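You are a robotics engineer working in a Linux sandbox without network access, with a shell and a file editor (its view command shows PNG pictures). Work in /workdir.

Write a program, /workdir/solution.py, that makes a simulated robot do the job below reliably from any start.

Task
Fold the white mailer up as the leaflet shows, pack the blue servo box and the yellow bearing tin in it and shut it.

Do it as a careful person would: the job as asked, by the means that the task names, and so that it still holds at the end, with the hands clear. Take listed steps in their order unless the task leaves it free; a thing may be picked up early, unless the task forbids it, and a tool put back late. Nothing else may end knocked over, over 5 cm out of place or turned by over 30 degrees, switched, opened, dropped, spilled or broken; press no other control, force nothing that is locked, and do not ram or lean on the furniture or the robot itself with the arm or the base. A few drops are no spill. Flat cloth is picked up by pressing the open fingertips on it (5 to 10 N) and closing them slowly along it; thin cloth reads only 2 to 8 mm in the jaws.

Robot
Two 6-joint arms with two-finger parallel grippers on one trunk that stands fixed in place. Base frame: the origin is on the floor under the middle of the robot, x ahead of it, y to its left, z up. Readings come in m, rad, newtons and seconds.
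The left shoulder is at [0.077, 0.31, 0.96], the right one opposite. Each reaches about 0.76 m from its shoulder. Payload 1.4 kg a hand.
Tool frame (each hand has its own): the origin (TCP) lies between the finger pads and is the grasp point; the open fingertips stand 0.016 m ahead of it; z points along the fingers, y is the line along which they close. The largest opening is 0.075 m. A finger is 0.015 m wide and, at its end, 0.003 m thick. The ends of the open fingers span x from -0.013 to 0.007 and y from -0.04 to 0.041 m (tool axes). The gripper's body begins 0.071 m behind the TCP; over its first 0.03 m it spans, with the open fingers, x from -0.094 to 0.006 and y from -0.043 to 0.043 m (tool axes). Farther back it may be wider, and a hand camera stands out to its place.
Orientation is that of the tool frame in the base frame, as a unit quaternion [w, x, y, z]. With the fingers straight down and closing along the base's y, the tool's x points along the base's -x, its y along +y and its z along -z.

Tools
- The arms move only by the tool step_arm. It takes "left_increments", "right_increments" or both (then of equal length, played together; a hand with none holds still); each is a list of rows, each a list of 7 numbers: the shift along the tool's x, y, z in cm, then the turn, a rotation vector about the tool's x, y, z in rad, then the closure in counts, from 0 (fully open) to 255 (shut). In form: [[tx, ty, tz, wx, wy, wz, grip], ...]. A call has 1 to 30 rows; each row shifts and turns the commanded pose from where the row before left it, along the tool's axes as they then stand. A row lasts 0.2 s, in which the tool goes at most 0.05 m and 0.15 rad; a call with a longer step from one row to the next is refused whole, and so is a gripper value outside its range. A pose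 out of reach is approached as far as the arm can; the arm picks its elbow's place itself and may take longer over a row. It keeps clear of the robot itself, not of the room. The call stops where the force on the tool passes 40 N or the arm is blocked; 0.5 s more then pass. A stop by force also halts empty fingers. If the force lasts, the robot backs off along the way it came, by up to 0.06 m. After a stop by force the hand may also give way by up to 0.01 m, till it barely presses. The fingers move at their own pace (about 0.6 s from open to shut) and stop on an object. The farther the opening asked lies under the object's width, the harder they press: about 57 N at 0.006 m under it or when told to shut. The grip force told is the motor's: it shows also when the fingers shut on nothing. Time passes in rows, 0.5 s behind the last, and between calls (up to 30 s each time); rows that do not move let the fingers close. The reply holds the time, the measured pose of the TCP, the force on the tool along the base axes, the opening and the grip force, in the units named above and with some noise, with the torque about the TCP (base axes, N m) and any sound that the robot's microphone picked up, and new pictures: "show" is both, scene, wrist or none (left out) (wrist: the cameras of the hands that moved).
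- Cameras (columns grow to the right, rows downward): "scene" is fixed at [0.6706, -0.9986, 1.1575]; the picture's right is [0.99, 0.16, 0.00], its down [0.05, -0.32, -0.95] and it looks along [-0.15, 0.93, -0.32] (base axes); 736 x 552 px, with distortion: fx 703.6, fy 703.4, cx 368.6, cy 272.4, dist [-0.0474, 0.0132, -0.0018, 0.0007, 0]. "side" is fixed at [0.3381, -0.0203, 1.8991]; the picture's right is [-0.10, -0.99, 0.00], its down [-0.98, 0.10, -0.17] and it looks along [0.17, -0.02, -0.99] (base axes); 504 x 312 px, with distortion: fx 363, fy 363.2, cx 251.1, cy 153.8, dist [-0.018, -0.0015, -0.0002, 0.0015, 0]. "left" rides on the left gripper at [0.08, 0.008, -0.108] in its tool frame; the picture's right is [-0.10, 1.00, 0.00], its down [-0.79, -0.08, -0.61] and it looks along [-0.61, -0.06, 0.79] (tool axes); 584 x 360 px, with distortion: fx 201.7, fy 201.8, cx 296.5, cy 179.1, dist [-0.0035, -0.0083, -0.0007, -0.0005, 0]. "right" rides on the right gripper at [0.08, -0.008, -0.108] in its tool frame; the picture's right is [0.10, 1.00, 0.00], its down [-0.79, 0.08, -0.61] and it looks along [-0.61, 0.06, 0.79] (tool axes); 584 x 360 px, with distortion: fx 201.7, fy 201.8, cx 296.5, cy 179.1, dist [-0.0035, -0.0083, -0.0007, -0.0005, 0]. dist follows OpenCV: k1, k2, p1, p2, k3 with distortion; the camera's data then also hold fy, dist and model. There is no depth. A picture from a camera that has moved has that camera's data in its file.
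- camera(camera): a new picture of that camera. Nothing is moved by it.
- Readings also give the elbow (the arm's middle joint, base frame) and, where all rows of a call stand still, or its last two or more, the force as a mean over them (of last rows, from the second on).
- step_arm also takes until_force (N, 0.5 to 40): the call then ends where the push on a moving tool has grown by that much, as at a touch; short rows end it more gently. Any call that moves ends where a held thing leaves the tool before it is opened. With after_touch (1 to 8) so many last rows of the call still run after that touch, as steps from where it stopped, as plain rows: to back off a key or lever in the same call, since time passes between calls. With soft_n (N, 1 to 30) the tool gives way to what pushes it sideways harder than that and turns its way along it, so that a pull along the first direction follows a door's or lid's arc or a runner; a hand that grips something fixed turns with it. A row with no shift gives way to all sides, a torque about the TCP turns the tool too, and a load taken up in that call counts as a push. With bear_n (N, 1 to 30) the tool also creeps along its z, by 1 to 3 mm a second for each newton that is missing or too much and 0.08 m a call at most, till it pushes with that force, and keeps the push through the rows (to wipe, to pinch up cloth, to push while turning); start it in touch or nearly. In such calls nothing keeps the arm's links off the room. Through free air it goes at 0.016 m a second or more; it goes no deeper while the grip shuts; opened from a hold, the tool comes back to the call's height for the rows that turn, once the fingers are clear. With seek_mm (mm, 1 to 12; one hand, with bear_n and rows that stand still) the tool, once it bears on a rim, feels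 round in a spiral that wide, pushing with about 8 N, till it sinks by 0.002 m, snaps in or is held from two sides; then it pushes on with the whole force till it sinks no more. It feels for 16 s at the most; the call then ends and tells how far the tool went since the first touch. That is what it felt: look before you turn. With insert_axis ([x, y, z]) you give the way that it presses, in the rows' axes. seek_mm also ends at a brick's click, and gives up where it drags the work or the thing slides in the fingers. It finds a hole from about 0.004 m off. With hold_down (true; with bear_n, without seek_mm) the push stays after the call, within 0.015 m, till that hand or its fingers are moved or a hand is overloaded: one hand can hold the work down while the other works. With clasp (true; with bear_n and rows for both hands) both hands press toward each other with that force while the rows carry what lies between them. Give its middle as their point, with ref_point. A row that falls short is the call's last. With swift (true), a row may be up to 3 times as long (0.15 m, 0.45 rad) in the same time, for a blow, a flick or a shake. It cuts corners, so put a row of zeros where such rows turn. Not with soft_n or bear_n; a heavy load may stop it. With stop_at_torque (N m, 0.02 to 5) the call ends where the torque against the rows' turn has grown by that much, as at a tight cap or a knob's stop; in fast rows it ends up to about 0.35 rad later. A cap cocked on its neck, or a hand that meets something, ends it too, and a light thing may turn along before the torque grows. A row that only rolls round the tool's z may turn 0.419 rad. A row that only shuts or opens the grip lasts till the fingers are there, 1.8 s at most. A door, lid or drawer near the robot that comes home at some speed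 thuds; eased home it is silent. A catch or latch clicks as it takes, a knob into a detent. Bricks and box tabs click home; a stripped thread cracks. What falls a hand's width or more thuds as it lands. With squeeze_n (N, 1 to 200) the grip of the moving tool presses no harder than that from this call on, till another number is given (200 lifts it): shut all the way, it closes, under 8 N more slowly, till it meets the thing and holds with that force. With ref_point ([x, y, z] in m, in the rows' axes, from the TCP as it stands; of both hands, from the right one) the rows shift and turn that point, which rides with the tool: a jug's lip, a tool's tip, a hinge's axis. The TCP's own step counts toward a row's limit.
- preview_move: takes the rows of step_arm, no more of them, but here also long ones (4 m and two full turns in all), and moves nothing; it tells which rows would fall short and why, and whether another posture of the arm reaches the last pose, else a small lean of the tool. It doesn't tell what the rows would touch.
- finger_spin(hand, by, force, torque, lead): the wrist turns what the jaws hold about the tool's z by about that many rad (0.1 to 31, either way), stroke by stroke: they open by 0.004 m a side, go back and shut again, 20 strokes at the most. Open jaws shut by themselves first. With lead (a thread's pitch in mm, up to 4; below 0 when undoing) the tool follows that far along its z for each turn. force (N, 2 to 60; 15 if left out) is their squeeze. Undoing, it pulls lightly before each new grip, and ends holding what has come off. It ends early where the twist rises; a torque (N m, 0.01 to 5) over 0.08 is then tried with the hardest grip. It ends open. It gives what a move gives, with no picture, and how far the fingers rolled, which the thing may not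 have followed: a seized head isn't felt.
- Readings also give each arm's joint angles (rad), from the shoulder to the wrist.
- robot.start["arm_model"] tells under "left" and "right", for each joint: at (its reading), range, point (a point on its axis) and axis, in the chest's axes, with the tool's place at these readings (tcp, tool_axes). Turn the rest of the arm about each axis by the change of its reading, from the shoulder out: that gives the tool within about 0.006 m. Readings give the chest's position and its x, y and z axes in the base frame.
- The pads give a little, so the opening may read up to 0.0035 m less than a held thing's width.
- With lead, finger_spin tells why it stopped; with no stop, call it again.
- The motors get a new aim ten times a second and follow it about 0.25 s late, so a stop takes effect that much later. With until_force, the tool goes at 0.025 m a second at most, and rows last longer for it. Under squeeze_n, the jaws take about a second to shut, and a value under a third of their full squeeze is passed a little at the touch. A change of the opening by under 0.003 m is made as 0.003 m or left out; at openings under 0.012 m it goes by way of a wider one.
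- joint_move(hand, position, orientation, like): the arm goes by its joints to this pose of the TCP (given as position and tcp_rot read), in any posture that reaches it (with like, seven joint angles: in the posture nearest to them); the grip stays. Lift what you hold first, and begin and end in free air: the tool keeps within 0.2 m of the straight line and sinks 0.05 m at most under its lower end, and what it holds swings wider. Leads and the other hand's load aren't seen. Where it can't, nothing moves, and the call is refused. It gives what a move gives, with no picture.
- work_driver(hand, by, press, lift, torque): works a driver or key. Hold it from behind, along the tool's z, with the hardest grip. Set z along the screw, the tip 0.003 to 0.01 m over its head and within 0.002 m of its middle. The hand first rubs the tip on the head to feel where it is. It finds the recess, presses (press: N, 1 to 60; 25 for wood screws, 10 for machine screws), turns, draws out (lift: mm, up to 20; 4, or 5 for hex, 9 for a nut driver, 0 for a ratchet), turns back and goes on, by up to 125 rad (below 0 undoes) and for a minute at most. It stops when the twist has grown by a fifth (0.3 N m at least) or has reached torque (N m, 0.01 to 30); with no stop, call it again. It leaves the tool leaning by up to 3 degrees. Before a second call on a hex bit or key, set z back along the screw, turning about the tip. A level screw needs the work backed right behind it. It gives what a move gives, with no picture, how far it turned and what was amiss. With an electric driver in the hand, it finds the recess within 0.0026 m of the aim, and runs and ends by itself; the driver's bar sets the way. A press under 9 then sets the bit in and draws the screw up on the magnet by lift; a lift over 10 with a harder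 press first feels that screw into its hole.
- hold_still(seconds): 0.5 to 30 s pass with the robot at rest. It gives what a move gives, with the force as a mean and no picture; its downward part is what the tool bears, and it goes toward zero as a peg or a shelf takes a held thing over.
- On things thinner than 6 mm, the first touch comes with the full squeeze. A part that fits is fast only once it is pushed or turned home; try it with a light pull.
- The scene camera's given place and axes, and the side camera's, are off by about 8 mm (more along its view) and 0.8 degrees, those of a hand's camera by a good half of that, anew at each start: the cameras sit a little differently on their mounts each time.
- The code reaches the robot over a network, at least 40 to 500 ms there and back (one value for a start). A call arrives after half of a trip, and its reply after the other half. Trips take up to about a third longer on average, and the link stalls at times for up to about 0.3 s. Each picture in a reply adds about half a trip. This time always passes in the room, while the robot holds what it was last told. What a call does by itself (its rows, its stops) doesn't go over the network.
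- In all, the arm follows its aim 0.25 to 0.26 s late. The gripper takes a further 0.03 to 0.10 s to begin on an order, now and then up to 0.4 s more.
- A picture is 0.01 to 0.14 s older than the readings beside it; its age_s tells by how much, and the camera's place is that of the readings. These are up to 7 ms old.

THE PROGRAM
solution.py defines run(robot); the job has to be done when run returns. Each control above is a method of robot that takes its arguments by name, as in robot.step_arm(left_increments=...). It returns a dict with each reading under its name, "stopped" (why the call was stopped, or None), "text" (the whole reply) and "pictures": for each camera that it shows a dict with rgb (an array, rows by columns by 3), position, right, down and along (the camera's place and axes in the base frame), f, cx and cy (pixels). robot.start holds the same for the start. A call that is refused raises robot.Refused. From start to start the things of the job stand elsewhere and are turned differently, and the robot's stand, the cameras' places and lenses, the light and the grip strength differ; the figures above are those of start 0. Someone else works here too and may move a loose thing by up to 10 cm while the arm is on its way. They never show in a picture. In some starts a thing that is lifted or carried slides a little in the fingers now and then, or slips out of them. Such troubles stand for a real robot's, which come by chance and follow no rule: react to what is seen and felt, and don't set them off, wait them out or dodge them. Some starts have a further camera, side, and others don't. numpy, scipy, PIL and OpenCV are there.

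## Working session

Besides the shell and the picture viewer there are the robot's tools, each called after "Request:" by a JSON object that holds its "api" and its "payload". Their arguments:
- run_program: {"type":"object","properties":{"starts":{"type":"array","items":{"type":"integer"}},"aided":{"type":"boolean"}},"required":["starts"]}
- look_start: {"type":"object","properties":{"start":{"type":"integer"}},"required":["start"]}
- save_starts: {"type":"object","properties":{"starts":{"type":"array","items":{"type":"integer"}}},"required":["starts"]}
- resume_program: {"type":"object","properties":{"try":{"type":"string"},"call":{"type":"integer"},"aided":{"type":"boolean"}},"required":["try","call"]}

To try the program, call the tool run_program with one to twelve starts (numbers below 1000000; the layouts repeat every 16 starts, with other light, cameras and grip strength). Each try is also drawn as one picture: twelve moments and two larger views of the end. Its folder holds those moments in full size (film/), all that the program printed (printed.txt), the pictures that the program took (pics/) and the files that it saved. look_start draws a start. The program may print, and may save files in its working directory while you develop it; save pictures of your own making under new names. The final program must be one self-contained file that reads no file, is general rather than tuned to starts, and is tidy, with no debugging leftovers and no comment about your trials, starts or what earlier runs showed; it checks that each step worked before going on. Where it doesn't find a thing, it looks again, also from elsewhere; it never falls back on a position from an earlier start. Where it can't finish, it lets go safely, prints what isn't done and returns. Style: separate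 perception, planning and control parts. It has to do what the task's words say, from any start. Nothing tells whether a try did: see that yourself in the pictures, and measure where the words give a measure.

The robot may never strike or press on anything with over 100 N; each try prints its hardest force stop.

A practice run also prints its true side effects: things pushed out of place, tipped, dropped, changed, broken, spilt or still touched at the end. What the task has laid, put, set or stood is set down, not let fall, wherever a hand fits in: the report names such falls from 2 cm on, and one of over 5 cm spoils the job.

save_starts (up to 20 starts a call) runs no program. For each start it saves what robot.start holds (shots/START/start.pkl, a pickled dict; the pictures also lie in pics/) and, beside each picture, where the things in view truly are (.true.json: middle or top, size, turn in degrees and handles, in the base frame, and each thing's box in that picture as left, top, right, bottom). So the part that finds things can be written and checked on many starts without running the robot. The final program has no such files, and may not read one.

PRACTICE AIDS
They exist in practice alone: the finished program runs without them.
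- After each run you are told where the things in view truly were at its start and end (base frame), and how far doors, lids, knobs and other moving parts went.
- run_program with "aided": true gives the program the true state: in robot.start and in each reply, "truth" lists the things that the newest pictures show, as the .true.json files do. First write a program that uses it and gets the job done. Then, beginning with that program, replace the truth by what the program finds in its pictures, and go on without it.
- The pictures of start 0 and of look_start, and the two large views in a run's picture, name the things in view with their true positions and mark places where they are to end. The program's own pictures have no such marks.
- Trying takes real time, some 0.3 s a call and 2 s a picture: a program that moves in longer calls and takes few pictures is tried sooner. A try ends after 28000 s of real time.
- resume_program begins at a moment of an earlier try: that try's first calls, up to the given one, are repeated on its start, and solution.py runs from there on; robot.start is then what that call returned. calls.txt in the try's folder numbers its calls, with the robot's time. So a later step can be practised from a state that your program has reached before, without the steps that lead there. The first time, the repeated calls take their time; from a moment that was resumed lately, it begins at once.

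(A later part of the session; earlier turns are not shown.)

```bash
cd /workdir; cat src/10_geometry.py src/20_arm.py src/30_mailer.py
```

```text
import re

import cv2
import numpy as np
from scipy.ndimage import gaussian_filter, map_coordinates
from scipy.optimize import least_squares, linprog
from scipy.spatial.transform import Rotation

# ======================================================================================
# Geometry
# ======================================================================================

rad, deg = np.radians, np.degrees
HANDS = ("left", "right")
SIDE = {"left": -1, "right": 1}
OTHER = {"left": "right", "right": "left"}
TABLE_Z = 0.74


class Unfinished(Exception):
    """The job cannot go on; the message says what is not done."""


class Hindered(Exception):
    """A move was stopped or cannot be made; the step may be tried anew."""


def mm(*values):
    return np.array(values, float) / 1000


def unit(v):
    v = np.asarray(v, float)
    return v / np.linalg.norm(v)


def wrap(angle):
    return (angle + np.pi) % (2 * np.pi) - np.pi


def rot_x(a):
    c, s = np.cos(a), np.sin(a)
    return np.array([[1, 0, 0], [0, c, -s], [0, s, c]])


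def rot_y(a):
    c, s = np.cos(a), np.sin(a)
    return np.array([[c, 0, s], [0, 1, 0], [-s, 0, c]])


def rot_z(a):
    c, s = np.cos(a), np.sin(a)
    return np.array([[c, -s, 0], [s, c, 0], [0, 0, 1]])


def rot_exp(w):
    return cv2.Rodrigues(np.array(w, float))[0]


def rot_log(R):
    return Rotation.from_matrix(R).as_rotvec()


def pose(p=(0, 0, 0), R=None):
    """A 4 x 4 rigid transform."""
    T = np.eye(4)
    T[:3, 3] = p
    if R is not None:
        T[:3, :3] = R
    return T


def nudge(v):
    """The small transform given by a shift and a rotation vector."""
    return pose(v[:3], rot_exp(v[3:]))


def inverse(T):
    return pose(-T[:3, :3].T @ T[:3, 3], T[:3, :3].T)


def apply(T, points):
    return np.asarray(points) @ T[:3, :3].T + T[:3, 3]


def on_table(x, y, yaw):
    return pose((x, y, TABLE_Z), rot_z(yaw))


def yaw_of(T):
    return np.arctan2(T[1, 0], T[0, 0])


def gap(A, B):
    """Distance and angle between two poses."""
    return np.linalg.norm(A[:3, 3] - B[:3, 3]), np.linalg.norm(rot_log(A[:3, :3].T @ B[:3, :3]))


def blend(A, B, t):
    turn = rot_exp(t * rot_log(A[:3, :3].T @ B[:3, :3]))
    return pose(A[:3, 3] + t * (B[:3, 3] - A[:3, 3]), A[:3, :3] @ turn)


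def attitude(fingers, camera_side):
    """Tool axes from the way the fingers point and the side that the camera is on."""
    z = unit(fingers)
    x = unit(np.asarray(camera_side, float) - z * (z @ camera_side))
    return np.column_stack([x, np.cross(z, x), z])


# ======================================================================================
# Arm model
# ======================================================================================

DOWN = np.diag([-1.0, 1.0, -1.0])
JOINT_LOW = np.array([-2.583, -1.536, 0.39, -1.536, 0.035, -2.059])
JOINT_HIGH = np.array([3.019, 2.059, 3.054, 1.536, 3.107, 2.059])
JOINT_STIFFNESS = np.array([80.0, 80.0, 80.0, 10.0, 10.0, 10.0])
JOINT_FLEX = np.array([0.002, 0.002, 0.001, 0.008, 0.01, 0.008])
JOINT_FRICTION = rad(np.array([0.25, 0.65, 0.45, 0.4, 0.35, 0.35]))
UPPER_ARM, FOREARM, FOREARM_BEND = 0.264, np.hypot(0.245, 0.06), np.arctan2(0.06, 0.245)
WRIST_LINK = 0.074
WRIST_TO_TCP = mm(44, 0, 166.3)
TIP = mm(0, 0, 16)
OPENING = 0.075


def arm_root(hand):
    return np.array([0.06, -0.3 * SIDE[hand], 0.96])


def arm_chain(hand, q):
    """The TCP's pose, and a point on and the direction of each joint's axis."""
    s, root = SIDE[hand], arm_root(hand)
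    R1 = rot_z(s * q[0])
    shoulder = root + 0.02 * R1[:, 0]
    elbow = shoulder + UPPER_ARM * (R1 @ rot_y(q[1]))[:, 2]
    wrist = elbow + FOREARM * (R1 @ rot_y(q[1] + q[2] - FOREARM_BEND))[:, 2]
    R4 = R1 @ rot_y(q[1] + q[2] + q[3] - np.pi)
    centre = wrist - WRIST_LINK * R4[:, 2]
    R5 = R4 @ rot_x(-s * (q[4] - np.pi / 2))
    R = R5 @ rot_z(-s * q[5]) @ DOWN
    points = np.array([root, shoulder, elbow, wrist, centre, centre])
    axes = np.array([[0, 0, s], R1[:, 1], R1[:, 1], R1[:, 1], -s * R4[:, 0], -s * R5[:, 2]])
    return pose(centre + R @ WRIST_TO_TCP, R), points, axes


def forward(hand, q):
    return arm_chain(hand, q)[0]


def backward(hand, T):
    """Joint angles for a pose of the TCP; beyond reach the arm is stretched toward it."""
    s = SIDE[hand]
    centre = T[:3, 3] - T[:3, :3] @ WRIST_TO_TCP - arm_root(hand)
    swing = np.arctan2(centre[1], centre[0])
    M = rot_z(-swing) @ T[:3, :3] @ DOWN
    pitch, roll = np.arctan2(M[0, 2], M[2, 2]), np.arctan2(M[1, 0], M[1, 1])
    lean = -np.arcsin(np.clip(M[1, 2], -1, 1))
    r = np.hypot(centre[0], centre[1]) - 0.02 + WRIST_LINK * np.sin(pitch)
    z = centre[2] + WRIST_LINK * np.cos(pitch)
    cosine = (r * r + z * z - UPPER_ARM**2 - FOREARM**2) / (2 * UPPER_ARM * FOREARM)
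    bend = np.arccos(np.clip(cosine, -1, 1))
    q2 = np.arctan2(r, z) - np.arctan2(FOREARM * np.sin(bend), UPPER_ARM + FOREARM * np.cos(bend))
    q3 = bend + FOREARM_BEND
    return np.array([s * swing, q2, q3, pitch + np.pi - q2 - q3, np.pi / 2 - s * lean, -s * roll])


def joint_room(q):
    """The least distance of any joint from its end."""
    return min((q - JOINT_LOW).min(), (JOINT_HIGH - q).min())


def joint_load(hand, q, force):
    """The joint torques that exert a force with the fingertips."""
    tool, points, axes = arm_chain(hand, q)
    return np.cross(axes, apply(tool, TIP) - points) @ force


def weight_load(hand, q):
    """The joint torques from the arm's own weight."""
    T, points, axes = arm_chain(hand, q)
    masses = np.array([1.47, 0.98, 0.47, 0.4, 0.6])
    centres = np.array([(points[1] + points[2]) / 2, (points[2] + points[3]) / 2,
                        0.3 * points[3] + 0.7 * points[4],
                        points[4] + 0.03 * T[:3, 2], points[4] + 0.09 * T[:3, 2]])
    borne = np.arange(1, 6)[None, :] >= np.arange(6)[:, None]
    moment = ((centres[None] - points[:, None]) * (borne * masses)[..., None]).sum(1)
    return 9.81 * (axes[:, 1] * moment[:, 0] - axes[:, 0] * moment[:, 1])


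class ArmModel:
    """Where a hand and its camera truly are for given motor readings.

    The errors are rows of six: joint offsets, sag per newton metre, gain, the play in
    the gears, the place of the arm's root, and the camera's seat on the hand.
    """

    SPREAD = np.array([[0.03] * 6,
                       [0.001, 0.002, 0.002, 0.015, 0.015, 0.001],
                       [0.006] * 6,
                       [0.002, 0.001, 0.001, 0.001, 0.001, 0.001],
                       [0.004] * 3 + [0.004] * 3,
                       [0.007] * 3 + [0.008] * 3])
    MIDDLE = np.array([0.6, 1.0, 1.3, 0.9, np.pi / 2, 0.0])

    def __init__(self, hand, seat):
        self.hand, self.seat = hand, seat
        self.errors = np.zeros((6, 6))

    def _joint_error(self, q, heading, load=None):
        offset, sag, gain, play = self.errors[:4]
        load = weight_load(self.hand, q) if load is None else load
        return offset + sag * load + gain * (q - self.MIDDLE) + play * heading

    def _root(self):
        root = pose(arm_root(self.hand))
        return root @ nudge(self.errors[4]) @ inverse(root)

    def tool(self, q, heading=0.0, load=None):
        return self._root() @ forward(self.hand, q + self._joint_error(q, heading, load))

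    def camera_in_tool(self):
        return pose(self.errors[5, :3]) @ self.seat @ pose(R=rot_exp(self.errors[5, 3:]))

    def joints(self, T, heading=0.0):
        """The motor readings at which the TCP truly has this pose."""
        wanted = backward(self.hand, inverse(self._root()) @ T)
        q = wanted - self.errors[0]
        return wanted - self._joint_error(q, heading)

    def within_reach(self, T):
        """The pose itself or, past a joint's end, the nearest one with the fingertips in place."""
        q, low, high = self.joints(T), JOINT_LOW + 0.02, JOINT_HIGH - 0.02
        if joint_room(q) > 0.02:
            return T

        def misfit(q):
            near = self.tool(q)
            return np.concatenate([30 * (apply(near, TIP) - apply(T, TIP)), rot_log(near[:3, :3].T @ T[:3, :3])])

        start = np.clip(q, low + 0.001, high - 0.001)
        return self.tool(least_squares(misfit, start, bounds=(low, high), max_nfev=15).x)


# ======================================================================================
# The mailer: its die line in mm, from the middle of the floor, x right, y toward the lid
# ======================================================================================

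BOARD = 0.003


def mirrored(outline):
    return [(-x, y) for x, y in outline[::-1]]


def both_halves(half):
    return list(half) + mirrored(half)


def flipped(outline):
    return [(x, -y) for x, y in outline[::-1]]


EAR = [(95, 60.3), (144.7, 60.3), (147.9, 63.5), (147.9, 98.7), (124, 112.3), (95, 114.6)]
WING = [(87.3, 118.7), (101, 122), (112.2, 130.3), (124.7, 143.9), (137.8, 165.2),
        (137.8, 202.2), (87.3, 219.6)]
TUCK = [(83.4, 225.3), (83.4, 258.5), (80.8, 267.5), (73.3, 275.2), (63.5, 277.8)]
NOTCH = [(0, -106), (7.5, -108.5), (11.5, -116.8)]

# name: (parent, a point on the crease, the crease's direction, outline anticlockwise)
PANELS = {
    "floor": (None, None, None, both_halves([(98.3, -56.5), (98.3, 56.5)])),
    "front wall": ("floor", (0, -56.5), (-1, 0),
                   mirrored(NOTCH[1:]) + NOTCH + [(95, -116.8), (95, -56.5), (-95, -56.5),
                                                  (-95, -116.8)]),
    "back wall": ("floor", (0, 56.5), (1, 0), both_halves([(95, 56.5), (95, 115.5)])),
    "lid": ("back wall", (0, 115.5), (1, 0), both_halves([(87.3, 115.5), (87.3, 225.3)])),
    "tuck flap": ("lid", (0, 225.3), (1, 0), both_halves(TUCK)),
}
for _hand, _s in SIDE.items():
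    for _name, _parent, _crease, _outline in (
        ("front ear", "front wall", 95, flipped(EAR)),
        ("back ear", "back wall", 95, EAR),
        ("lid wing", "lid", 87.3, WING),
        ("outer wall", "floor", 98.3, [(98.3, -58.3), (157.3, -58.3), (157.3, 58.3), (98.3, 58.3)]),
        ("wall top", f"{_hand} outer wall", 157.3,
         [(157.3, -54.4), (164.2, -54.4), (164.2, 54.4), (157.3, 54.4)]),
        ("inner wall", f"{_hand} wall top", 164.2,
         [(164.2, -54.4), (222.8, -51.6), (222.8, 51.6), (164.2, 54.4)]),
    ):
        PANELS[f"{_hand} {_name}"] = (_parent, (_s * _crease, 0), (0, -_s),
                                      _outline if _s > 0 else mirrored(_outline))
CREASES = [name for name in PANELS if name != "floor"]


def panel_poses(angles):
    """For each panel the transform from the flat blank to its place at these angles (degrees)."""
    poses = {"floor": np.eye(4)}
    for name in CREASES:
        parent, point, direction, _ = PANELS[name]
        hinge = np.append(mm(*point), BOARD / 2)
        R = rot_exp(np.append(direction, 0) * rad(angles.get(name, 0.0)))
        poses[name] = poses[parent] @ pose(hinge - R @ hinge, R)
    return poses


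def blank_mask(x, y):
    """Which of these places (m) the flat blank covers."""
    image = np.zeros((1200, 1200), np.uint8)
    for *_, outline in PANELS.values():
        cv2.fillPoly(image, [np.round(np.array(outline) * 2 + 600).astype(np.int32)], 1)
    return map_coordinates(image, [y * 2000 + 600, x * 2000 + 600], order=0) > 0


def blank_rim(step=4.0):
    """Points on the outer rim of the flat blank's upper face, and their outward normals."""
    points, normals = [], []
    for *_, outline in PANELS.values():
        for a, b in zip(np.array(outline), np.roll(outline, -1, 0)):
            length = np.linalg.norm(b - a)
            count = int(length / step) if length > 9 else 0
            for t in (np.arange(count) + 0.5) / max(count, 1):
                points.append((a + t * (b - a)) / 1000)
                normals.append([(b[1] - a[1]) / length, (a[0] - b[0]) / length])
    points, normals = np.array(points), np.array(normals)
    outside = ~blank_mask(*(points + 0.005 * normals).T)
    at_tab = (abs(points[:, 0]) > 0.22) & (abs(abs(points[:, 1]) - 0.03) < 0.014)
    keep = outside & ~at_tab
    return (np.column_stack([points[keep], np.full(keep.sum(), BOARD)]),
            np.column_stack([normals[keep], np.zeros(keep.sum())]))


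def crease_frame(name, angles):
    """A frame on a crease, in its parent's under side: x along it, y out over the unfolded flap."""
    parent, point, direction, _ = PANELS[name]
    frame = pose(mm(*point, 0), rot_z(np.arctan2(direction[1], direction[0])))
    return panel_poses(angles)[parent] @ frame


class Mailer:
    """The mailer's place on the table, and each crease's angle in degrees."""

    def __init__(self, place, angles=None):
        self.place = place
        self.angles = {**dict.fromkeys(CREASES, 0.0), **(angles or {})}

    def folded(self, angles):
        return Mailer(self.place, {**self.angles, **angles})


class Thing:
    """A thing to pack.

    turns (degrees) leave it alike, grip (mm) is where along it the jaws take it, and slot (mm)
    is its place in the mailer.
    """

    def __init__(self, name, size, turns, grip, slot):
        self.name, self.size, self.turns, self.grip, self.slot = name, size, turns, grip, slot


THINGS = (Thing("blue servo box", mm(75, 46, 20), (0, 180), -9, (-33, 3)),
          Thing("yellow bearing tin", mm(49, 49, 16), range(0, 360, 15), 0, (32, -6)))
```

```bash
cd /workdir; cat src/50_planning.py src/60_control.py
```

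```text
# ======================================================================================
# Planning
# ======================================================================================

class Way:
    """A point on a hand's way: its true pose, opening (m) and the push (N) it is to give.

    The step is the longest row (m) on the leg that leads there; rest is rows spent there.
    """

    FREE = 0.03

    def __init__(self, tool, opening=None, push=(0, 0, 0), step=FREE, rest=0):
        self.tool, self.opening, self.push = tool, opening, np.asarray(push, float)
        self.step, self.rest = step, rest


UP = np.array([0.0, 0.0, 1.0])
HAND_CORNERS = np.array([mm(x, y, z) for xs, ys, zs in (((105,), (-20, 20), (-96, -129)),
                                                        ((-94, 8), (-48, 48), (-54, -84)),
                                                        ((-74, -14), (-28, 28), (-120, -160, -200)))
                         for x in xs for y in ys for z in zs])
SHELF_X, SHELF_Z = 0.16, 0.905


def leaning(bearing, lean, roll=0):
    """Tool axes with the fingers leaning toward a bearing; unrolled, the camera trails (degrees)."""
    return rot_z(rad(bearing)) @ rot_y(-rad(lean)) @ DOWN @ rot_z(rad(roll))


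def tip_at(point, R):
    """The tool's pose with the middle of the fingertips at a point."""
    return pose(point - R @ TIP, R)


def tip_drop(R, opening=0.0):
    """How far the fingertips' lowest corner lies under their middle."""
    return 0.0063 * abs(R[2, 0]) + (0.004 + opening / 2) * abs(R[2, 1])


def ease(arm, tools):
    """How freely an arm takes these poses: from 1 on, clear of its joints' ends and the trunk."""
    worst = np.inf
    for tool in tools:
        tool = getattr(tool, "tool", tool)
        corners = apply(tool, HAND_CORNERS)
        body = np.maximum(corners[:, 0] - SHELF_X, corners[:, 2] - SHELF_Z).min()
        worst = min(worst, joint_room(arm.joints(tool)) / 0.08, body / 0.025)
        if worst < 0:
            break
    return worst


def first_free(arm, plans, enough=1.0):
    """The first of these ways that the arm takes freely, else the freest; and its ease."""
    best = (None, -np.inf)
    for plan in plans:
        score = ease(arm, plan)
        if score > best[1]:
            best = (plan, score)
        if score >= enough:
            break
    return best


# Nooks in the flat blank's rim: a fingertip's place in them, the way out, and the bearings in
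# which it can push on the two edges.
NOOKS = [(mm(side * x, y, 0), unit([side * out_x, out_y, 0]), [90 + side * (bearing - 90) for bearing in pushes])
         for side in (1, -1)
         for x, y, out_x, out_y, pushes in ((154, 63, 1, 1, (180, 270)), (154, -63, 1, -1, (180, 90)),
                                            (110, 121, 1, 0.3, (127, 265)), (90, 227, 1, 0.8, (180, 251)))]
NOOKS.append((mm(0, -116, 0), unit([0, -1, 0]), (45, 135)))
CAGES = [(a, b) for a in NOOKS for b in NOOKS
         if a is not b and min(unit(a[0] - b[0]) @ a[1], unit(b[0] - a[0]) @ b[1]) > 0.45]
BLANK_MIDDLE, BLANK_RADIUS = mm(0, 56, 0), 0.13


def cage_effort(cage, start, end):
    """How hard two fingertips in these nooks must push to slide the blank, as a multiple of its friction."""
    pushes = []
    for spot, _, bearings in cage:
        for bearing in rad(np.add.outer(bearings, (-10, 10)).ravel()):
            push = np.array([np.cos(bearing), np.sin(bearing), 0])
            pushes.append([*push[:2], np.cross(spot - BLANK_MIDDLE, push)[2] / BLANK_RADIUS])
    efforts = []
    for t in (0, 0.45, 0.9):
        step = inverse(blend(start, end, t)) @ blend(start, end, t + 0.1)
        drag = unit([*(apply(step, BLANK_MIDDLE) - BLANK_MIDDLE)[:2], BLANK_RADIUS * yaw_of(step)])
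        best = linprog(np.ones(len(pushes)), A_eq=np.transpose(pushes), b_eq=drag)
        efforts.append(best.fun if best.success else np.inf)
    return max(efforts)


def cage_way(start, end, nook, opposite, R):
    """A fingertip goes down into a nook of the blank, takes it along and leaves it."""
    blanks = [blend(start, end, t) for t in np.linspace(0, 1, 7)]
    spots = np.array([apply(T, nook[0]) for T in blanks]) + UP * tip_drop(R)
    inward = np.array([T[:3, :3] @ unit(opposite[0] - nook[0]) for T in blanks])
    onward = np.gradient(spots, axis=0)
    onward /= np.linalg.norm(onward, axis=1)[:, None] + 0.002
    beside = spots[0] + 0.015 * start[:3, :3] @ nook[1]
    leave = 0.007 * end[:3, :3] @ nook[1]

    def at(spot, push=(0, 0, 0), **pace):
        return Way(tip_at(spot, R), 0, push, **pace)

    return [at(beside + 0.06 * UP), at(beside + 0.025 * UP), at(beside, -2 * UP, step=0.008, rest=1),
            at(spots[0], 2.6 * inward[0] - 2 * UP, step=0.006, rest=1),
            *[at(spots[k], inward[k] + 1.6 * onward[k] - 2 * UP, step=0.012) for k in range(7)],
            at(spots[-1], inward[-1] + 1.6 * onward[-1] - 2 * UP, rest=1),
            at(spots[-1], inward[-1] - 2 * UP), at(spots[-1] + leave + 0.002 * UP, step=0.004),
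            at(spots[-1] + 2 * leave + 0.06 * UP, step=0.02)]


def work_place(table, x, before=0.045, behind=0.06):
    """The mailer square before the robot, about x ahead, with so much free table before and behind its middle."""
    xs = np.arange(0.31, 0.47, 0.005)
    needs = [(dx, y) for dx in (-before, behind) for y in (-0.07, 0, 0.07)]
    crowded = sum(np.maximum(0.012 - table.room(np.column_stack([xs + dx, 0 * xs + y])), 0) for dx, y in needs)
    return on_table(xs[np.argmin(10 * crowded + abs(xs - x))], 0, rad(-90))


def sweeps_clear(table, start, end):
    """Whether the blank's far rim meets nothing on its way."""
    rims = np.array([apply(blend(start, end, t), RIM) for t in np.linspace(0, 1, 6)])
    rooms = np.where(rims[..., 0] > 0.5, table.room(rims), 1).min(1)
    return rooms[1:].min() >= min(rooms[0], 0.004) - 0.004


def plan_stroke(arms, blank, end, table, cages):
    """Ways for both hands that slide the blank to a place in one stroke, or None."""
    choices = []
    for cage in cages:
        spots = np.array([apply(blend(blank, end, t), [nook[0] for nook in cage]) for t in (0, 0.5, 1)])
        across = spots[:, 0] - spots[:, 1]
        reach = max(np.linalg.norm(spots[:, k] - arm_root(hand), axis=1).max() for k, hand in enumerate(HANDS))
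        if table.room(spots).min() < 0.02 or (across[:, 1] + 0.25 * abs(across[:, 0])).min() < 0.16 or reach > 0.64:
            continue
        ways, cost = {}, cage_effort(cage, blank, end)
        for hand, nook, opposite, spot in zip(HANDS, cage, cage[::-1], spots[1]):
            if cost < 3.5:
                bearing = deg(np.arctan2(*(spot - arm_root(hand))[1::-1]))
                ways[hand], score = first_free(arms[hand], (
                    cage_way(blank, end, nook, opposite, leaning(bearing, lean, roll * SIDE[hand]))
                    for lean in (0, 7, 14, 20) for roll in (0, 45, -45, 80, -80)), 1.5)
                cost += 10 * (1 + ways[hand][0].tool[2, 2]) if score >= 1 else np.inf
        if cost < 3.5:
            choices.append((cost, ways))
    return min(choices, key=lambda choice: choice[0])[1] if choices else None


def plan_slide(arms, mailer, goal, table):
    """Ways for both hands that slide the blank as far toward a goal as one stroke can; and where it ends."""
    def remoteness(place):
        distance, turn = gap(place, goal)
        return distance + 0.3 * turn

    blank = mailer.place
    cages = [cage for cage in CAGES if mailer.angles["front wall"] < 8 or min(nook[0][1] for nook in cage) > 0]
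    turn = np.clip(wrap(yaw_of(goal) - yaw_of(blank)), -rad(65), rad(65))
    ends = [on_table(*(blank[:2, 3] + shift * (goal[:2, 3] - blank[:2, 3]) + mm(ahead, 0)), yaw_of(blank) + part * turn)
            for part in (1, 0.7, 0.45, 0.25, 0) for shift in (1, 0.5, 0) for ahead in (0, -20, -45, 30)]
    ends = [end for end in ends if remoteness(end) < 0.85 * remoteness(blank) and table.room(apply(end, BLANK_MIDDLE)) > 0.06]
    for end in sorted(ends, key=lambda end: remoteness(end) + (not sweeps_clear(table, blank, end))):
        if ways := plan_stroke(arms, blank, end, table, cages):
            return ways, end
    raise Unfinished("sliding the blank into reach")
# ======================================================================================
# Control
# ======================================================================================

def read_pose(reply, hand):
    w, x, y, z = reply[f"{hand}_tcp_rot"]
    return pose(reply[f"{hand}_position"], Rotation.from_quat([x, y, z, w]).as_matrix())


class Hands:
    """Moves both hands in true poses, making up for the joints' errors and friction."""

    ROWS_PER_CALL = 30

    def __init__(self, robot):
        self.robot, self.reply = robot, robot.start
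        self.cameras = list(robot.start["pictures"])
        self.arms, self.command, self.goal, self.aim, self.heading = {}, {}, {}, {}, {}
        for hand in HANDS:
            tool = read_pose(self.reply, hand)
            seat = inverse(tool) @ View(robot.start["pictures"][hand]).pose
            self.arms[hand] = ArmModel(hand, seat)
            self.command[hand] = tool
            self.goal[hand] = Way(tool, self.reply[f"{hand}_gripper_width"])
            self.aim[hand], self.heading[hand] = self.joints(hand), np.zeros(6)
        self.friction = {hand: JOINT_FRICTION.copy() for hand in HANDS}
        self.fixed, self.clicks = {}, 0

    def joints(self, hand):
        return backward(hand, read_pose(self.reply, hand))

    def tool(self, hand):
        """Where the hand truly is."""
        q = self.joints(hand)
        flex = JOINT_FLEX * joint_load(hand, q, self.goal[hand].push)
        return self.arms[hand].tool(q - flex, self.heading[hand])

    def width(self, hand):
        return self.reply[f"{hand}_gripper_width"]

    def grips(self, hand, width, slack):
        """Whether the jaws press on something about this wide."""
        return abs(self.width(hand) - width) < slack and self.reply[f"{hand}_gripper_force"] > 3

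    def recalibrated(self):
        """Restate the hands' goals after their models have changed."""
        for hand in HANDS:
            self.goal[hand].tool = self.arms[hand].tool(self.aim[hand], self.heading[hand])

    def look(self, camera):
        view = View(self.robot.camera(camera=camera)["pictures"][camera])
        if camera in HANDS:
            view.pose = self.tool(camera) @ self.arms[camera].camera_in_tool()
        elif camera in self.fixed:
            view.pose = self.fixed[camera]
        return view

    def _rows(self, hand, way):
        """The increments that take the command to one point of a way."""
        arm = self.arms[hand]
        q = arm.joints(way.tool, self.heading[hand])
        self.heading[hand] = np.clip(self.heading[hand] + (q - self.aim[hand]) / 0.002, -1, 1)
        self.aim[hand], self.goal[hand] = q, way
        lead = self.friction[hand] * self.heading[hand]
        lead += joint_load(hand, q, way.push) * (1 / JOINT_STIFFNESS + JOINT_FLEX)
        return self._row_to(hand, q + lead)

    def _row_to(self, hand, q):
        target = forward(hand, np.clip(q, JOINT_LOW + 0.003, JOINT_HIGH - 0.003))
        step = inverse(self.command[hand]) @ target
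        shift, turn = step[:3, 3], rot_log(step[:3, :3])
        part = min(1, 0.048 / (np.linalg.norm(shift) + 1e-9), 0.145 / (np.linalg.norm(turn) + 1e-9))
        self.command[hand] = self.command[hand] @ nudge(part * np.concatenate([shift, turn]))
        closure = int(round(255 * np.clip(1 - self.goal[hand].opening / OPENING, 0, 1)))
        return [*map(float, 100 * part * shift), *map(float, part * turn), closure]

    def _send(self, rows, **options):
        self.reply = self.robot.step_arm(**{f"{h}_increments": r for h, r in rows.items()}, **options)
        self.clicks += sum(heard.count("click") for heard in re.findall(r"heard:.*", self.reply["text"]))
        if self.reply["stopped"] or "out of reach" in self.reply["text"]:
            for hand in HANDS if self.reply["stopped"] else rows:
                self.command[hand] = read_pose(self.reply, hand)
                self.aim[hand], self.heading[hand] = self.joints(hand), np.zeros(6)
                self.goal[hand] = Way(self.tool(hand), self.goal[hand].opening)
            return False
        return True

    def move(self, ways, squeeze=None, carrying=False):
        """Take the hands along their ways together: {hand: a pose, a Way or a list of them}.

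        Unless a hand is carrying something, it goes on when card slips from between its fingers.
        """
        ways = {h: [w if isinstance(w, Way) else Way(w) for w in (v if isinstance(v, list) else [v])]
                for h, v in ways.items()}
        dense = self._fill_in(ways) if ways else {}
        for hand, way in dense.items():
            for point in way:
                wanted, point.tool = point.tool, self.arms[hand].within_reach(point.tool)
                if gap(wanted, point.tool)[1] > rad(14):
                    raise Hindered(f"the {hand} hand cannot reach its way")
        options = {"squeeze_n": squeeze} if squeeze else {}
        while left := len(next(iter(dense.values()), ())):
            done, resting = min(left, self.ROWS_PER_CALL), dict(self.goal)
            rows = {hand: [self._rows(hand, point) for point in way[:done]] for hand, way in dense.items()}
            if not self._send(rows, **options):
                slip = re.search(r"row (\d+).*left the tool", self.reply["text"])
                if carrying or not slip:
                    raise Hindered(self.reply["stopped"] or "a pose was out of reach")
                done = int(slip[1])
                dense = {hand: dense[hand] + dense[hand][-1:] if hand in dense else [resting[hand]] * (left + 1)
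                         for hand in HANDS}
            dense, options = {hand: way[done:] for hand, way in dense.items()}, {}

    def settle(self, *hands):
        """Make up for what the fingertips still lack of their goals along the table."""
        goals = {hand: self.goal[hand] for hand in hands}
        lacks = {hand: (apply(goals[hand].tool, TIP) - apply(self.tool(hand), TIP)) * [1, 1, 0] for hand in hands}
        self.move({hand: Way(pose(lacks[hand]) @ goal.tool, push=goal.push, step=0.006, rest=1) for hand, goal in goals.items()})

    def _fill_in(self, ways):
        """The ways with one point for each row."""
        dense = {hand: [self.goal[hand]] for hand in ways}
        for k in range(max(map(len, ways.values()))):
            legs = {h: (dense[h][-1], v[k] if k < len(v) else dense[h][-1]) for h, v in ways.items()}
            paths = {hand: self._path(hand, *leg) for hand, leg in legs.items()}
            count = max(self._row_count(paths[hand], *leg) for hand, leg in legs.items())
            rest = max(v[k].rest for v in ways.values() if k < len(v))
            for hand, (a, b) in legs.items():
                opening = a.opening if b.opening is None else b.opening
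                dense[hand] += [Way(paths[hand](t), opening, a.push + t * (b.push - a.push))
                                for t in [*(np.arange(1, count + 1) / count)] + [1] * rest]
        return {hand: way[1:] for hand, way in dense.items()}

    def _path(self, hand, a, b):
        """The poses along a leg: straight where it is slow, else evenly by the joints but no lower."""
        if b.step < Way.FREE:
            return lambda t: blend(a.tool, b.tool, t)
        first, last = backward(hand, a.tool), backward(hand, b.tool)

        def between(t):
            tool, straight = forward(hand, first + t * (last - first)), blend(a.tool, b.tool, t)
            return pose(UP * max(straight[2, 3] - tool[2, 3], 0)) @ tool

        return lambda t: b.tool if t == 1 else between(t)

    @staticmethod
    def _row_count(path, a, b):
        tools = [path(t) for t in np.linspace(0, 1, 5)]
        shift, turn = 4 * np.max([gap(*pair) for pair in zip(tools, tools[1:])], 0)
        rows = max(shift / b.step, turn / min(0.125, 6 * b.step), np.linalg.norm(b.push - a.push) / 6)
        return max(1, int(np.ceil(rows - 1e-3)))
```

```bash
cd /workdir; cat src/55_folds.py
```

```text
class Layout:
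    """A frame on the mailer in which ways are laid out, in mm, degrees and newtons.

    Ways are written for the left hand and the mailer's left side; the right hand takes
    their mirror image.
    """

    def __init__(self, mailer, hand, frame=np.eye(4)):
        self.mailer, self.hand, self.frame = mailer, hand, frame

    def angle(self, crease):
        return self.mailer.angles[crease if crease in PANELS else f"{self.hand} {crease}"]

    def crease(self, name):
        walls = {wall: self.angle(wall) for wall in ("front wall", "back wall")}
        return crease_frame(name if name in PANELS else f"left {name}", walls)

    def within(self, frame):
        return Layout(self.mailer, self.hand, self.frame @ frame)

    def way(self, tip, R, gap=0, push=(0, 0, 0), step=12, rest=0):
        flip = -SIDE[self.hand]
        frame = self.mailer.place @ np.diag([flip, 1, 1, 1]) @ self.frame
        tool = frame @ tip_at(mm(*tip), R) @ np.diag([1, flip, 1, 1])
        return Way(tool, gap / 1000, frame[:3, :3] @ push, step / 1000, rest)

    def behind(self, crease, along, radius, angle, off, R, push=0, inward=0, sideways=0, **pace):
        """Shut fingertips behind a flap that stands at an angle, pushing it on round its crease."""
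        frame, turn = self.crease(crease), rot_x(rad(angle))
        tip = 1000 * apply(frame, mm(along, 0, 1.5) + turn @ mm(0, radius, -off))
        return self.way(tip, R, 0, frame[:3, :3] @ turn @ [sideways, -inward, push], **pace)


FREE = 1000 * Way.FREE


def polar(radius, angle):
    return radius * np.array([np.cos(rad(angle)), np.sin(rad(angle))])


def seconds(time):
    """The rows that a rest of this length takes."""
    return int(5 * time)


def raised(way, height, **pace):
    return Way(pose(mm(0, 0, height)) @ way.tool, way.opening, **pace)


def withdrawn(way, distance, **pace):
    return Way(way.tool @ pose(mm(0, 0, -distance)), way.opening, **pace)


def ready_way(at):
    """Beside the mailer and above its walls, with the hand's camera on it."""
    return at.way((-190, -25, 140), leaning(0, 42, -90), step=FREE, rest=2)


def hold_way(at, x, y, R, force):
    """A shut hand comes down on a flat panel and presses it to the table; and its way off."""
    def tip(height, push=0, y=y, **pace):
        return at.way((x, y, 3 + height + 1000 * tip_drop(R)), R, push=(0, 0, -push), **pace)

    return ([tip(95, y=-25, step=FREE), tip(25, step=25), tip(0, 1, step=8), tip(0, force, rest=1)],
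            [tip(0, 1), tip(12, step=8), tip(95, y=-25, step=25)])


HOLDS = {"front wall": (-55, -77, leaning(0, 14), 14), "back wall": (-55, 80, leaning(15, 14), 14),
         "beside the lid's swing": (-70, -5, leaning(30, 38, 84), 14),
         "on the side flap": (-145, -20, leaning(8, 33, -90), 15),
         "behind the front wall's swing": (-35, 20, leaning(15, 35, 25), 18),
         "on the floor": (-35, 10, leaning(15, 30, 25), 18)}


def score_way(at, tilt, flip):
    """One finger holds the blank down behind an inner wall's crease while the other takes its edge up."""
    at, R = at.within(at.crease("inner wall")), rot_y(rad(tilt)) @ rot_z(np.pi * flip) @ DOWN

    def jaws(turn, gap, press=0, z=0, inward=0, **pace):
        heel, turn = [0, -12 - inward, 3 + z], rot_x(rad(turn))
        return at.way(heel + turn @ [0, 41.5, 6.3 * abs(R[2, 0])], turn @ R, gap, (0, 0, -press), **pace)

    return [jaws(-3, 75, z=60, step=FREE), jaws(-3, 75, z=25, step=25), jaws(-3, 75, 1, step=8), jaws(-3, 75, 16, rest=1),
            jaws(-3, 38, 16, inward=2, rest=7), jaws(48, 38, 16, inward=4, rest=seconds(3)),
            jaws(48, 75, 3, step=20, rest=2), jaws(48, 75, z=30, step=20), jaws(24, 75, z=70, step=FREE)]


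def plan_score(arm, at):
    """The way to bend an inner wall up with the hand as upright as its reach allows."""
    return first_free(arm, (score_way(at, tilt, flip) for tilt in sorted(range(-35, 36, 5), key=abs) for flip in (0, 1)))[0]


def tipping_way(at, wall, tilt):
    """While a wall is held to the table the blank is tipped up by an inner wall, which bends that wall's crease.

    Returns the way to the grip, the way up and half back, and the way off for when the wall is let go.
    """
    crease = at.crease(wall) @ pose(UP * BOARD / 2)

    def jaws(middle, lean, gap, angle=0, **pace):
        tipped = at.within(crease @ pose(R=rot_x(rad(-angle))) @ inverse(crease))
        return side_jaws(tipped, middle, lean, gap, along=34 if wall == "front wall" else -20, tilt=tilt, **pace)

    def grip(angle, rest=0):
        return jaws((90, 25), 45, 0, angle, step=15, rest=rest)

    return ([jaws((145, 75), 50, 34, step=FREE), jaws((142, 38), 55, 34, step=20), jaws((140, 23), 55, 34, rest=1),
             jaws((98, 22), 55, 34, rest=1), jaws((93, 23), 50, 20), grip(0, 5)],
            [grip(17), grip(34), grip(50, seconds(2.5)), grip(37), grip(24)],
            [grip(12), grip(0), jaws((93, 24), 50, 34, rest=2), jaws((140, 45), 52, 34, step=15), jaws((150, 85), 50, 34, step=25)])


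def plan_tipping(arm, at, wall):
    """The way to tip the blank that the arm takes most freely."""
    tilts = (0, -6, 6, -12, -18) if wall == "front wall" else (20, 15, 25, 10, 30)
    return max((tipping_way(at, wall, tilt) for tilt in tilts), key=lambda ways: min(ease(arm, ways[1]), 1.3))


def behind_lid(at, angle, along=-60, off=8, lean=60, push=1.2, **more):
    R = leaning(10 - 10 * min(angle / 60, 1), lean, -85)
    return at.behind("back wall", along, 124, angle, off, R, push, **more)


def lid_lift_way(at):
    """A finger slips under the raised lid and tips lid and back wall up."""
    start = max(at.angle("back wall") - 16, 7)
    entry = behind_lid(at, start, -165, 0, 55, 0, step=20, rest=1)
    return [raised(entry, 60), entry, behind_lid(at, start, -112, 0, 58, 0), behind_lid(at, start + 10, -90, 2, 64, 0.6),
            behind_lid(at, start + 22, -70, 6, 68), *[behind_lid(at, angle, lean=lean) for angle, lean in ((50, 70), (70, 65))],
            behind_lid(at, 90), behind_lid(at, 108, rest=seconds(2.5)), *lid_leave_way(at, (90, 70, 48))]


def lid_leave_way(at, angles):
    return [*[behind_lid(at, angle, push=0, step=25) for angle in angles],
            behind_lid(at, angles[-1], -170, push=0, step=25)]


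def back_wall_way(at):
    """The back wall is led over by the lid, then pressed well past upright, as it springs back."""
    start = min(at.angle("back wall") - 12, 70)

    def on_wall(angle, radius, push, inward=0, **pace):
        along, *slant = (np.interp(radius, (47, 70, 90, 105), values) for values in
                         ((-30, -40, -50, -55), (-25, -18, -10, -5), (33, 40, 48, 54), (10, -17, -45, -65)))
        return at.behind("back wall", along, radius, angle, 7, leaning(*slant), push, inward, **pace)

    return [behind_lid(at, start, -170, push=0, step=FREE), behind_lid(at, start, push=0, step=25),
            *[behind_lid(at, angle) for angle in (70, 90, 110, 125)], behind_lid(at, 138, rest=2),
            on_wall(138, 105, 1.3, 0.8), on_wall(138, 90, 1.5, 1), on_wall(138, 70, 2, 1.3),
            on_wall(138, 47, 3, 1.8, rest=2), on_wall(146, 47, 8), on_wall(153, 47, 14, rest=seconds(4)),
            on_wall(140, 47, 3), on_wall(135, 70, 1, -0.5), on_wall(132, 105, 0.8, -0.5),
            *lid_leave_way(at, (125, 105, 85, 70))]


def front_wall_way(at):
    """The front wall is pushed well past upright, as it springs back."""
    R, now = leaning(28, 42, 20), at.angle("front wall")

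    def on_wall(angle, radius, off, push=0, **pace):
        return at.behind("front wall", 40, radius, angle, off, R, push, **pace)

    under = [on_wall(12, 74, 8, rest=2), on_wall(23, 55, 14, 0.5)] if now < 45 else [on_wall(now - 22, 54, 12)]
    rise = [on_wall(angle, radius, off, push) for angle, radius, off, push in (
        (38, 52, 13, 1.5), (55, 50, 10, 2), (75, 49, 7, 2.3), (95, 48, 7, 2.4), (115, 48, 7, 2.4),
        (132, 47, 7, 2.4), (146, 47, 7, 8)) if angle > now - 10]
    back = [on_wall(angle, 49, 7, step=25) for angle in (110, 80, 66)]
    return [raised(under[0], 85), raised(under[0], 20, step=0.025), *under, *rise,
            on_wall(153, 47, 7, 14, rest=seconds(3.5)), on_wall(138, 48, 7, 2), *back,
            raised(back[-1], 65, step=0.025)]


def ear_way(at, ear):
    """An ear is pushed round toward its wall, as it springs back."""
    def on_ear(angle, push=0, **pace):
        if ear == "front ear":
            return at.behind(ear, -92, 40, angle, 8, leaning(np.interp(angle, (0, 100), (20, 0)), 40), push, **pace)
        R = leaning(np.interp(angle, (0, 40, 70, 100), (0, 25, 40, 45)), np.interp(angle, (40, 125), (50, 58)), -88)
        return at.behind(ear, 92, 42, angle, 8, R, push, **pace)

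    first = at.angle(ear) - 24
    angles = np.linspace(first, 152, int((152 - first) / 25) + 2)
    sweep = [on_ear(angle, np.interp(angle, (first, first + 20, 125, 152), (0, 0.7, 0.8, 2.5))) for angle in angles]
    sweep[-1].rest = seconds(2.5)
    back = [on_ear(angle, step=25) for angle in (110, 65)]
    if ear == "front ear":
        return [raised(sweep[0], 65), *sweep, *back, raised(back[-1], 60, step=0.025)]
    outward = at.way((-1, 0, 0), DOWN).tool[:3, 3] - at.way((0, 0, 0), DOWN).tool[:3, 3]
    beside = Way(pose(45 * outward) @ sweep[0].tool, 0, step=0.025)
    return [at.way((-170, 0, 95), leaning(0, 45, -60), step=FREE), raised(beside, 30), beside, *sweep, *back,
            at.way((-170, -5, 95), leaning(20, 45, -70), step=25)]


def side_jaws(at, middle, lean, gap, push=(0, 0), along=-19, tilt=24, step=8, rest=0):
    """Jaws that close across a side wall; places are (outward, upward) from its lowest crease."""
    R = rot_x(rad(-lean)) @ rot_y(rad(-tilt)) @ DOWN
    return at.within(at.crease("outer wall")).way((along, *middle), R, gap, (0, *push), step, rest)


def upper_finger(at, tip, lean, gap, push=(0, 0), **more):
    return side_jaws(at, tip + polar(gap / 2, -lean), lean, gap, push, **more)


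def ridge(outer):
    """The outer wall's upper crease at this angle of the wall."""
    return polar(59, outer) + [0, 1.5]


def side_lift_way(at):
    """A finger slips under the raised inner wall and bends the outer wall's crease."""
    return [side_jaws(at, (145, 70), 50, 0, tilt=0, step=FREE), side_jaws(at, (142, 28), 50, 0, tilt=0, step=25),
            side_jaws(at, (138, 9), 50, 0, tilt=0), side_jaws(at, (105, 9), 50, 0, (-0.5, 0), tilt=0),
            *[side_jaws(at, polar(103, angle) + [0, 1.5], 55, 0, polar(0.8, angle + 90), tilt=angle / 4, step=15)
              for angle in (20, 40)],
            upper_finger(at, polar(100, 60), 55, 15, polar(0.8, 150), tilt=13),
            upper_finger(at, polar(100, 85), 55, 35, polar(0.8, 170), tilt=18, rest=4),
            upper_finger(at, polar(100, 60), 55, 30, step=20), upper_finger(at, polar(88, 40), 55, 20, step=20),
            upper_finger(at, polar(150, 35), 45, 10, step=20)]


def ridge_crease_way(at):
    """The jaws take the inner wall at its root and bend the crease above the outer wall.

    Returns the way to the grip, the bending, and the way off.
    """
    def jaws(middle, lean, gap, press=0, **pace):
        return side_jaws(at, middle, lean, gap, (0, -press), along=-36, tilt=17, **pace)

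    def astride(outer, bearing, depth, gap, **pace):
        return jaws(ridge(outer) - polar(depth, bearing), 90 - bearing, gap, **pace)

    outer = at.angle("outer wall")
    return ([astride(outer, outer + 22, -78, 40, step=FREE), astride(outer, outer + 22, 9, 40, step=12, rest=2),
             jaws((55, 19), 25, 32), jaws((57, 8), 16, 24, 2), jaws((57, 6), 16, 24, 6, rest=3),
             jaws((57, 4), 16, 0, 8, rest=6)],
            [jaws((57, 4), 2, 0, 6, rest=1), jaws((57, 4), -12, 0, 6, rest=seconds(2))],
            [astride(8, 103, -3, 35, rest=2), side_jaws(at, (66, 100), 5, 35, along=-45, step=20)])


def round_side(at, angles, low, high, push=(0, 0), room=(0, 0), **pace):
    """One finger behind the outer wall, low mm up it, and one behind the inner wall, high mm up it."""
    outer, top, inner = np.cumsum(angles)
    below = polar(low, outer) + [0, 1.5] + polar(2 + room[0], outer - 90)
    above = ridge(outer) + polar(6.9, top) + polar(high, inner) + polar(2 + room[1], inner - 90)
    span = below - above
    return upper_finger(at, above, min(deg(np.arctan2(-span[1], span[0])), 57), min(np.hypot(*span), 72), push, **pace)


def side_raise_way(at):
    """The outer wall goes up, with the inner wall leaning in from its top."""
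    outer = np.clip(at.angle("outer wall") + 3, 22, 70)
    start = round_side(at, (outer, 58, 10), 50, 45, room=(10, 15), step=20, rest=1)
    return [withdrawn(start, 50), start,
            *[round_side(at, (angle, 58, 12), low, high, (-push, 0), (0, room)) for angle, low, high, push, room in (
                (35, 46, 42, 0.3, 0), (50, 42, 42, 0.5, 2), (65, 42, 45, 0.8, 6), (80, 42, 45, 1, 8)) if angle > outer + 5]]


def side_roll_way(at):
    """The inner wall is rolled over the ears and down."""
    return [round_side(at, (90, 60, 12), 42, 45, (-2, 0), (0, 8), rest=2),
            round_side(at, (90, 75, 22), 42, 45, (-2, -0.5), rest=2), round_side(at, (90, 80, 40), 38, 42, (-2, -1), rest=2),
            round_side(at, (90, 80, 62), 28, 45, (-1, -1), rest=2), round_side(at, (90, 78, 78), 14, 48, (0, -1), rest=2),
            side_jaws(at, (-8, 12), 0, 28, (0, -1), rest=1)]


def side_lock_strokes(at):
    """The double wall is squeezed flat, then stroked down in a light grip till its tabs click home."""
    def jaws(z, gap, press=0, **pace):
        return side_jaws(at, (-3.5, z), 0, gap, (0, -press), **pace)

    return [([jaws(12, 0, 1, rest=7)], 200), ([jaws(12, 15, rest=1), jaws(26, 15, rest=2)], 200),
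            ([jaws(26, 0, rest=9)], 7), ([jaws(18, 0, 5, step=4), jaws(10, 0, 8, step=4, rest=2)], 7)]


def side_leave_way(at, **slant):
    return [side_jaws(at, (-3.5, 23), 0, 45, rest=3, **slant), side_jaws(at, (-8, 95), 0, 45, step=20, **slant)]


def side_hold_way(at):
    """A hand grips a finished side wall and presses it to the table; and its way off."""
    def jaws(z, gap, press=0, **pace):
        return side_jaws(at, (-3.5, z), 0, gap, (0, -press), tilt=38, **pace)

    return ([jaws(95, 45, step=FREE), jaws(25, 45, step=12), jaws(25, 0, rest=3), jaws(25, 0, 12)],
            side_leave_way(at, tilt=38))

def ear_hold_way(at):
    """The open jaws press on a side's two ears and draw them together, which sets the walls upright.

    Returns the way on, the drawing together, and the way off.
    """
    def jaws(z, gap, press=0, **pace):
        return at.way((-96, 0, z), leaning(0, 38, 180), gap, (0, 0, -press), **pace)

    return ([jaws(130, 72, step=FREE), jaws(85, 72, step=25), jaws(63, 72, 1, step=8), jaws(62, 72, 6, rest=1)],
            [jaws(z, gap, 12, rest=1) for z, gap in ((61, 60), (57, 48), (52, 36), (49, 24))],
            [jaws(56, 44, 2, rest=1), jaws(81, 60, step=10), jaws(130, 60, step=25)])


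def on_lid(at, angle=0):
    """A frame on the lid's hinge, with z up the lid and y out of its back."""
    return at.within(pose(mm(0, 56.5, 60.5), rot_x(rad(angle))))


def lid_jaws(at, x, y, gap, push=(0, 0, 0), **pace):
    """Jaws that close across the upright lid from its side: the front finger x mm out from the wing's crease."""
    return on_lid(at).way((-87.3 - x, y + gap / 2, 60), leaning(0, 60, 180), gap, push, **pace)


def lid_hold_way(at):
    """A hand grips the upright lid over its wing; and its way off."""
    return ([lid_jaws(at, 110, -22, 44, step=FREE), lid_jaws(at, -25, -22, 44, step=15), lid_jaws(at, -25, 0, 0, rest=4)],
            [lid_jaws(at, -25, -30, 44, rest=2), lid_jaws(at, 40, -30, 44, step=20), lid_jaws(at, 100, -20, 44, step=FREE)])


def tuck_crease_way(at):
    """The jaws take the tuck flap from the side and bend it forward."""
    def jaws(angle, x, gap, radius=14, step=15, rest=0):
        frame = on_lid(at).within(pose(mm(0, 0, 109.8), rot_x(rad(angle))))
        return frame.way((-x, 0, radius), leaning(0, 60, 0), gap, step=step, rest=rest)

    return [jaws(0, 190, 40, 40, FREE), jaws(0, 110, 40, 30, 20), jaws(0, 52, 40), jaws(0, 52, 0, rest=5),
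            jaws(25, 52, 0), jaws(50, 52, 0), jaws(75, 52, 0, rest=4), jaws(45, 52, 0), jaws(42, 52, 30, rest=2),
            jaws(42, 120, 30, 40, 20), jaws(30, 180, 30, 40, FREE)]


def wing_way(at):
    """The front finger folds a wing against the lid, where the jaws then hold it; and the way off."""
    return ([lid_jaws(at, 100, 22, 16, step=FREE), lid_jaws(at, 38, 22, 16, rest=1),
             lid_jaws(at, 38, 0, 20, (0, -2, 0)), lid_jaws(at, 30, -18, 34, (0, -2, 0)),
             lid_jaws(at, 12, -32, 44, (1.5, -1, 0), rest=2), lid_jaws(at, -10, -36, 48), lid_jaws(at, -28, -30, 42, rest=2),
             lid_jaws(at, -42, -20, 30), lid_jaws(at, -42, -3, 0, rest=seconds(2))],
            [lid_jaws(at, -42, -30, 36), lid_jaws(at, -30, -62, 75, rest=1), lid_jaws(at, 30, -62, 75, step=20),
             lid_jaws(at, 100, -50, 75, step=FREE)])


def over_lid(slant):
    return rot_x(rad(slant)) @ rot_y(rad(-60)) @ DOWN


def wedge(at, lid, tuck, press=0, forward=0, x=52, radius=31, slant=-28, extra=0, **pace):
    """One finger behind the lid and one on the tuck flap, over the crease between them."""
    on_tuck = [0, 109.8] + polar(radius, 90 + tuck) + polar(1.5, tuck)
    across = polar(1, slant)
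    gap = max((1.5 - on_tuck[0]) / across[0], 16) + extra
    way = on_lid(at, lid).way((-x, *(on_tuck + across * gap / 2)), over_lid(slant), gap, (0, -forward, 0), **pace)
    way.push -= press * UP
    return way


def tuck_way(at):
    """The jaws come down over the lid's top and fold the tuck flap in between them."""
    return [at.way((-200, 30, 170), leaning(0, 40, -90), step=FREE),
            wedge(at, 0, -5, x=150, radius=36, slant=-10, extra=8, step=FREE),
            wedge(at, 0, -5, radius=36, slant=-10, extra=8, rest=2),
            wedge(at, 0, 45, 1, 1, extra=6, rest=2), wedge(at, 0, 70, 3, 1, extra=6, rest=2),
            wedge(at, 0, 90, 4, extra=6, rest=2), wedge(at, 0, 110, 5, rest=2)]


def lid_press(at, lid, slant, gap, press=0, x=52, height=0, **pace):
    """The rear finger on the lid's back, with the other one clear of the front wall."""
    finger = 1000 * apply(on_lid(at, lid).frame, mm(-x, 4, 82)) + [0, 0, height]
    return at.way(finger - [0, *polar(gap / 2, slant)], over_lid(slant), gap, (0, 0, -press), **pace)


def shut_way(at):
    """The lid swings down with the tuck flap held in, and is pressed home."""
    return [*[wedge(at, lid, 113, press, forward, rest=2) for lid, press, forward in (
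                (8, 7, 1.5), (16, 5, 1), (28, 3, 0.5), (40, 2, 0.3), (52, 1.5, 0), (60, 1.3, 0), (68, 1.3, 0))],
            *[lid_press(at, *values, rest=2) for values in (
                (70, 20, 40, 1.5), (72, 5, 55, 1.5), (80, 3, 55, 2), (90, 3, 55, 3), (90, 3, 55, 8))],
            lid_press(at, 90, 3, 55, height=20), lid_press(at, 90, 3, 55, x=100, height=70, step=FREE)]


def grasp_for(thing, lean):
    """The tool's pose in a thing's frame when it holds the thing across its width."""
    R = leaning(0, lean)
    return tip_at(mm(thing.grip + 11 * R[0, 2], 0, 4 + 6 * R[0, 2]), R)


def pick_way(grip):
    """Down to a thing with open jaws, and the grip."""
    low = Way(grip, OPENING, step=0.01, rest=1)
    return [raised(low, 105), raised(low, 38, step=0.025)], [low, Way(grip, 0, rest=6)]


def plan_pick(arm, thing, place, leans):
    """The grasp that the arm takes most freely: (the tool's pose, its lean), or None."""
    for lean in leans:
        grips = [place @ pose(R=rot_z(rad(turn))) @ grasp_for(thing, lean) for turn in thing.turns]
        scores = [ease(arm, sum(pick_way(grip), [])) for grip in grips]
        if max(scores) >= 0.6:
            return grips[int(np.argmax(scores))], lean
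    return None


def parking(arm, thing, place, mailer, table):
    """Where a thing should lie while the mailer is folded; None if it may stay."""
    side = np.sign(place[1, 3])
    if abs(place[1, 3]) > 0.395 and plan_pick(arm, thing, place, [PACKING_LEAN]):
        return None
    x, y = (v.ravel() for v in np.meshgrid(np.arange(0.39, 0.52, 0.01), side * np.arange(0.36, 0.49, 0.01)))
    spots = np.column_stack([x, y, np.full(len(x), TABLE_Z)])
    to_blank = np.linalg.norm(spots[:, None] - apply(mailer.place, RIM), axis=2).min(1)
    crowded = np.maximum(0.06 - table.room(spots), 0) + np.maximum(0.07 - to_blank, 0)
    cost = 20 * crowded + 5 * np.maximum(0.42 - abs(y), 0) + np.linalg.norm(spots - place[:3, 3], axis=1)
    spot = spots[cost.argmin()]
    return on_table(*spot[:2], np.arctan2(*(spot - arm_root(arm.hand))[1::-1]))


def put_way(thing, grip, height):
    """Down from a height till the thing stands; and the way off with the jaws loosened."""
    low, loose = Way(grip, 0, -2 * UP, step=0.006, rest=1), Way(grip, thing.size[1] + 0.009, rest=3)
    down = [raised(low, height, step=0.02), *([raised(low, 18, step=0.015)] if height > 30 else []), low]
    return down, [loose, withdrawn(raised(loose, 3), 75, step=0.015)]


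def shift_ways(thing, grip, goal):
    """A held thing is carried just over the table to another place; and the way off."""
    down, off = put_way(thing, goal, 15)
    return [raised(Way(grip, 0), 15, step=0.01), *down], off


def pack_ways(mailer, hand, thing, grip):
    """A held thing is carried low up to the mailer, over its front corner and in; and the way off."""
    def over(x, y, height=0, opening=0, **pace):
        place = mailer.place @ pose(mm(x, y, 3 + height), rot_z(np.pi / 2))
        return Way(place @ grasp_for(thing, PACKING_LEAN), opening, **pace)

    (x, y), beside = thing.slot, 190 * SIDE[hand]
    down, off = put_way(thing, over(x, y).tool, 76)
    return ([raised(Way(grip, 0), 22, step=0.012), over(beside, y - 35, 20), over(beside, y - 35, 82, step=0.025),
             over(x, y - 35, 80, step=0.025), *down],
            [*off, over(x, y - 50, 92, off[0].opening)])


PACKING_LEAN = 32
```

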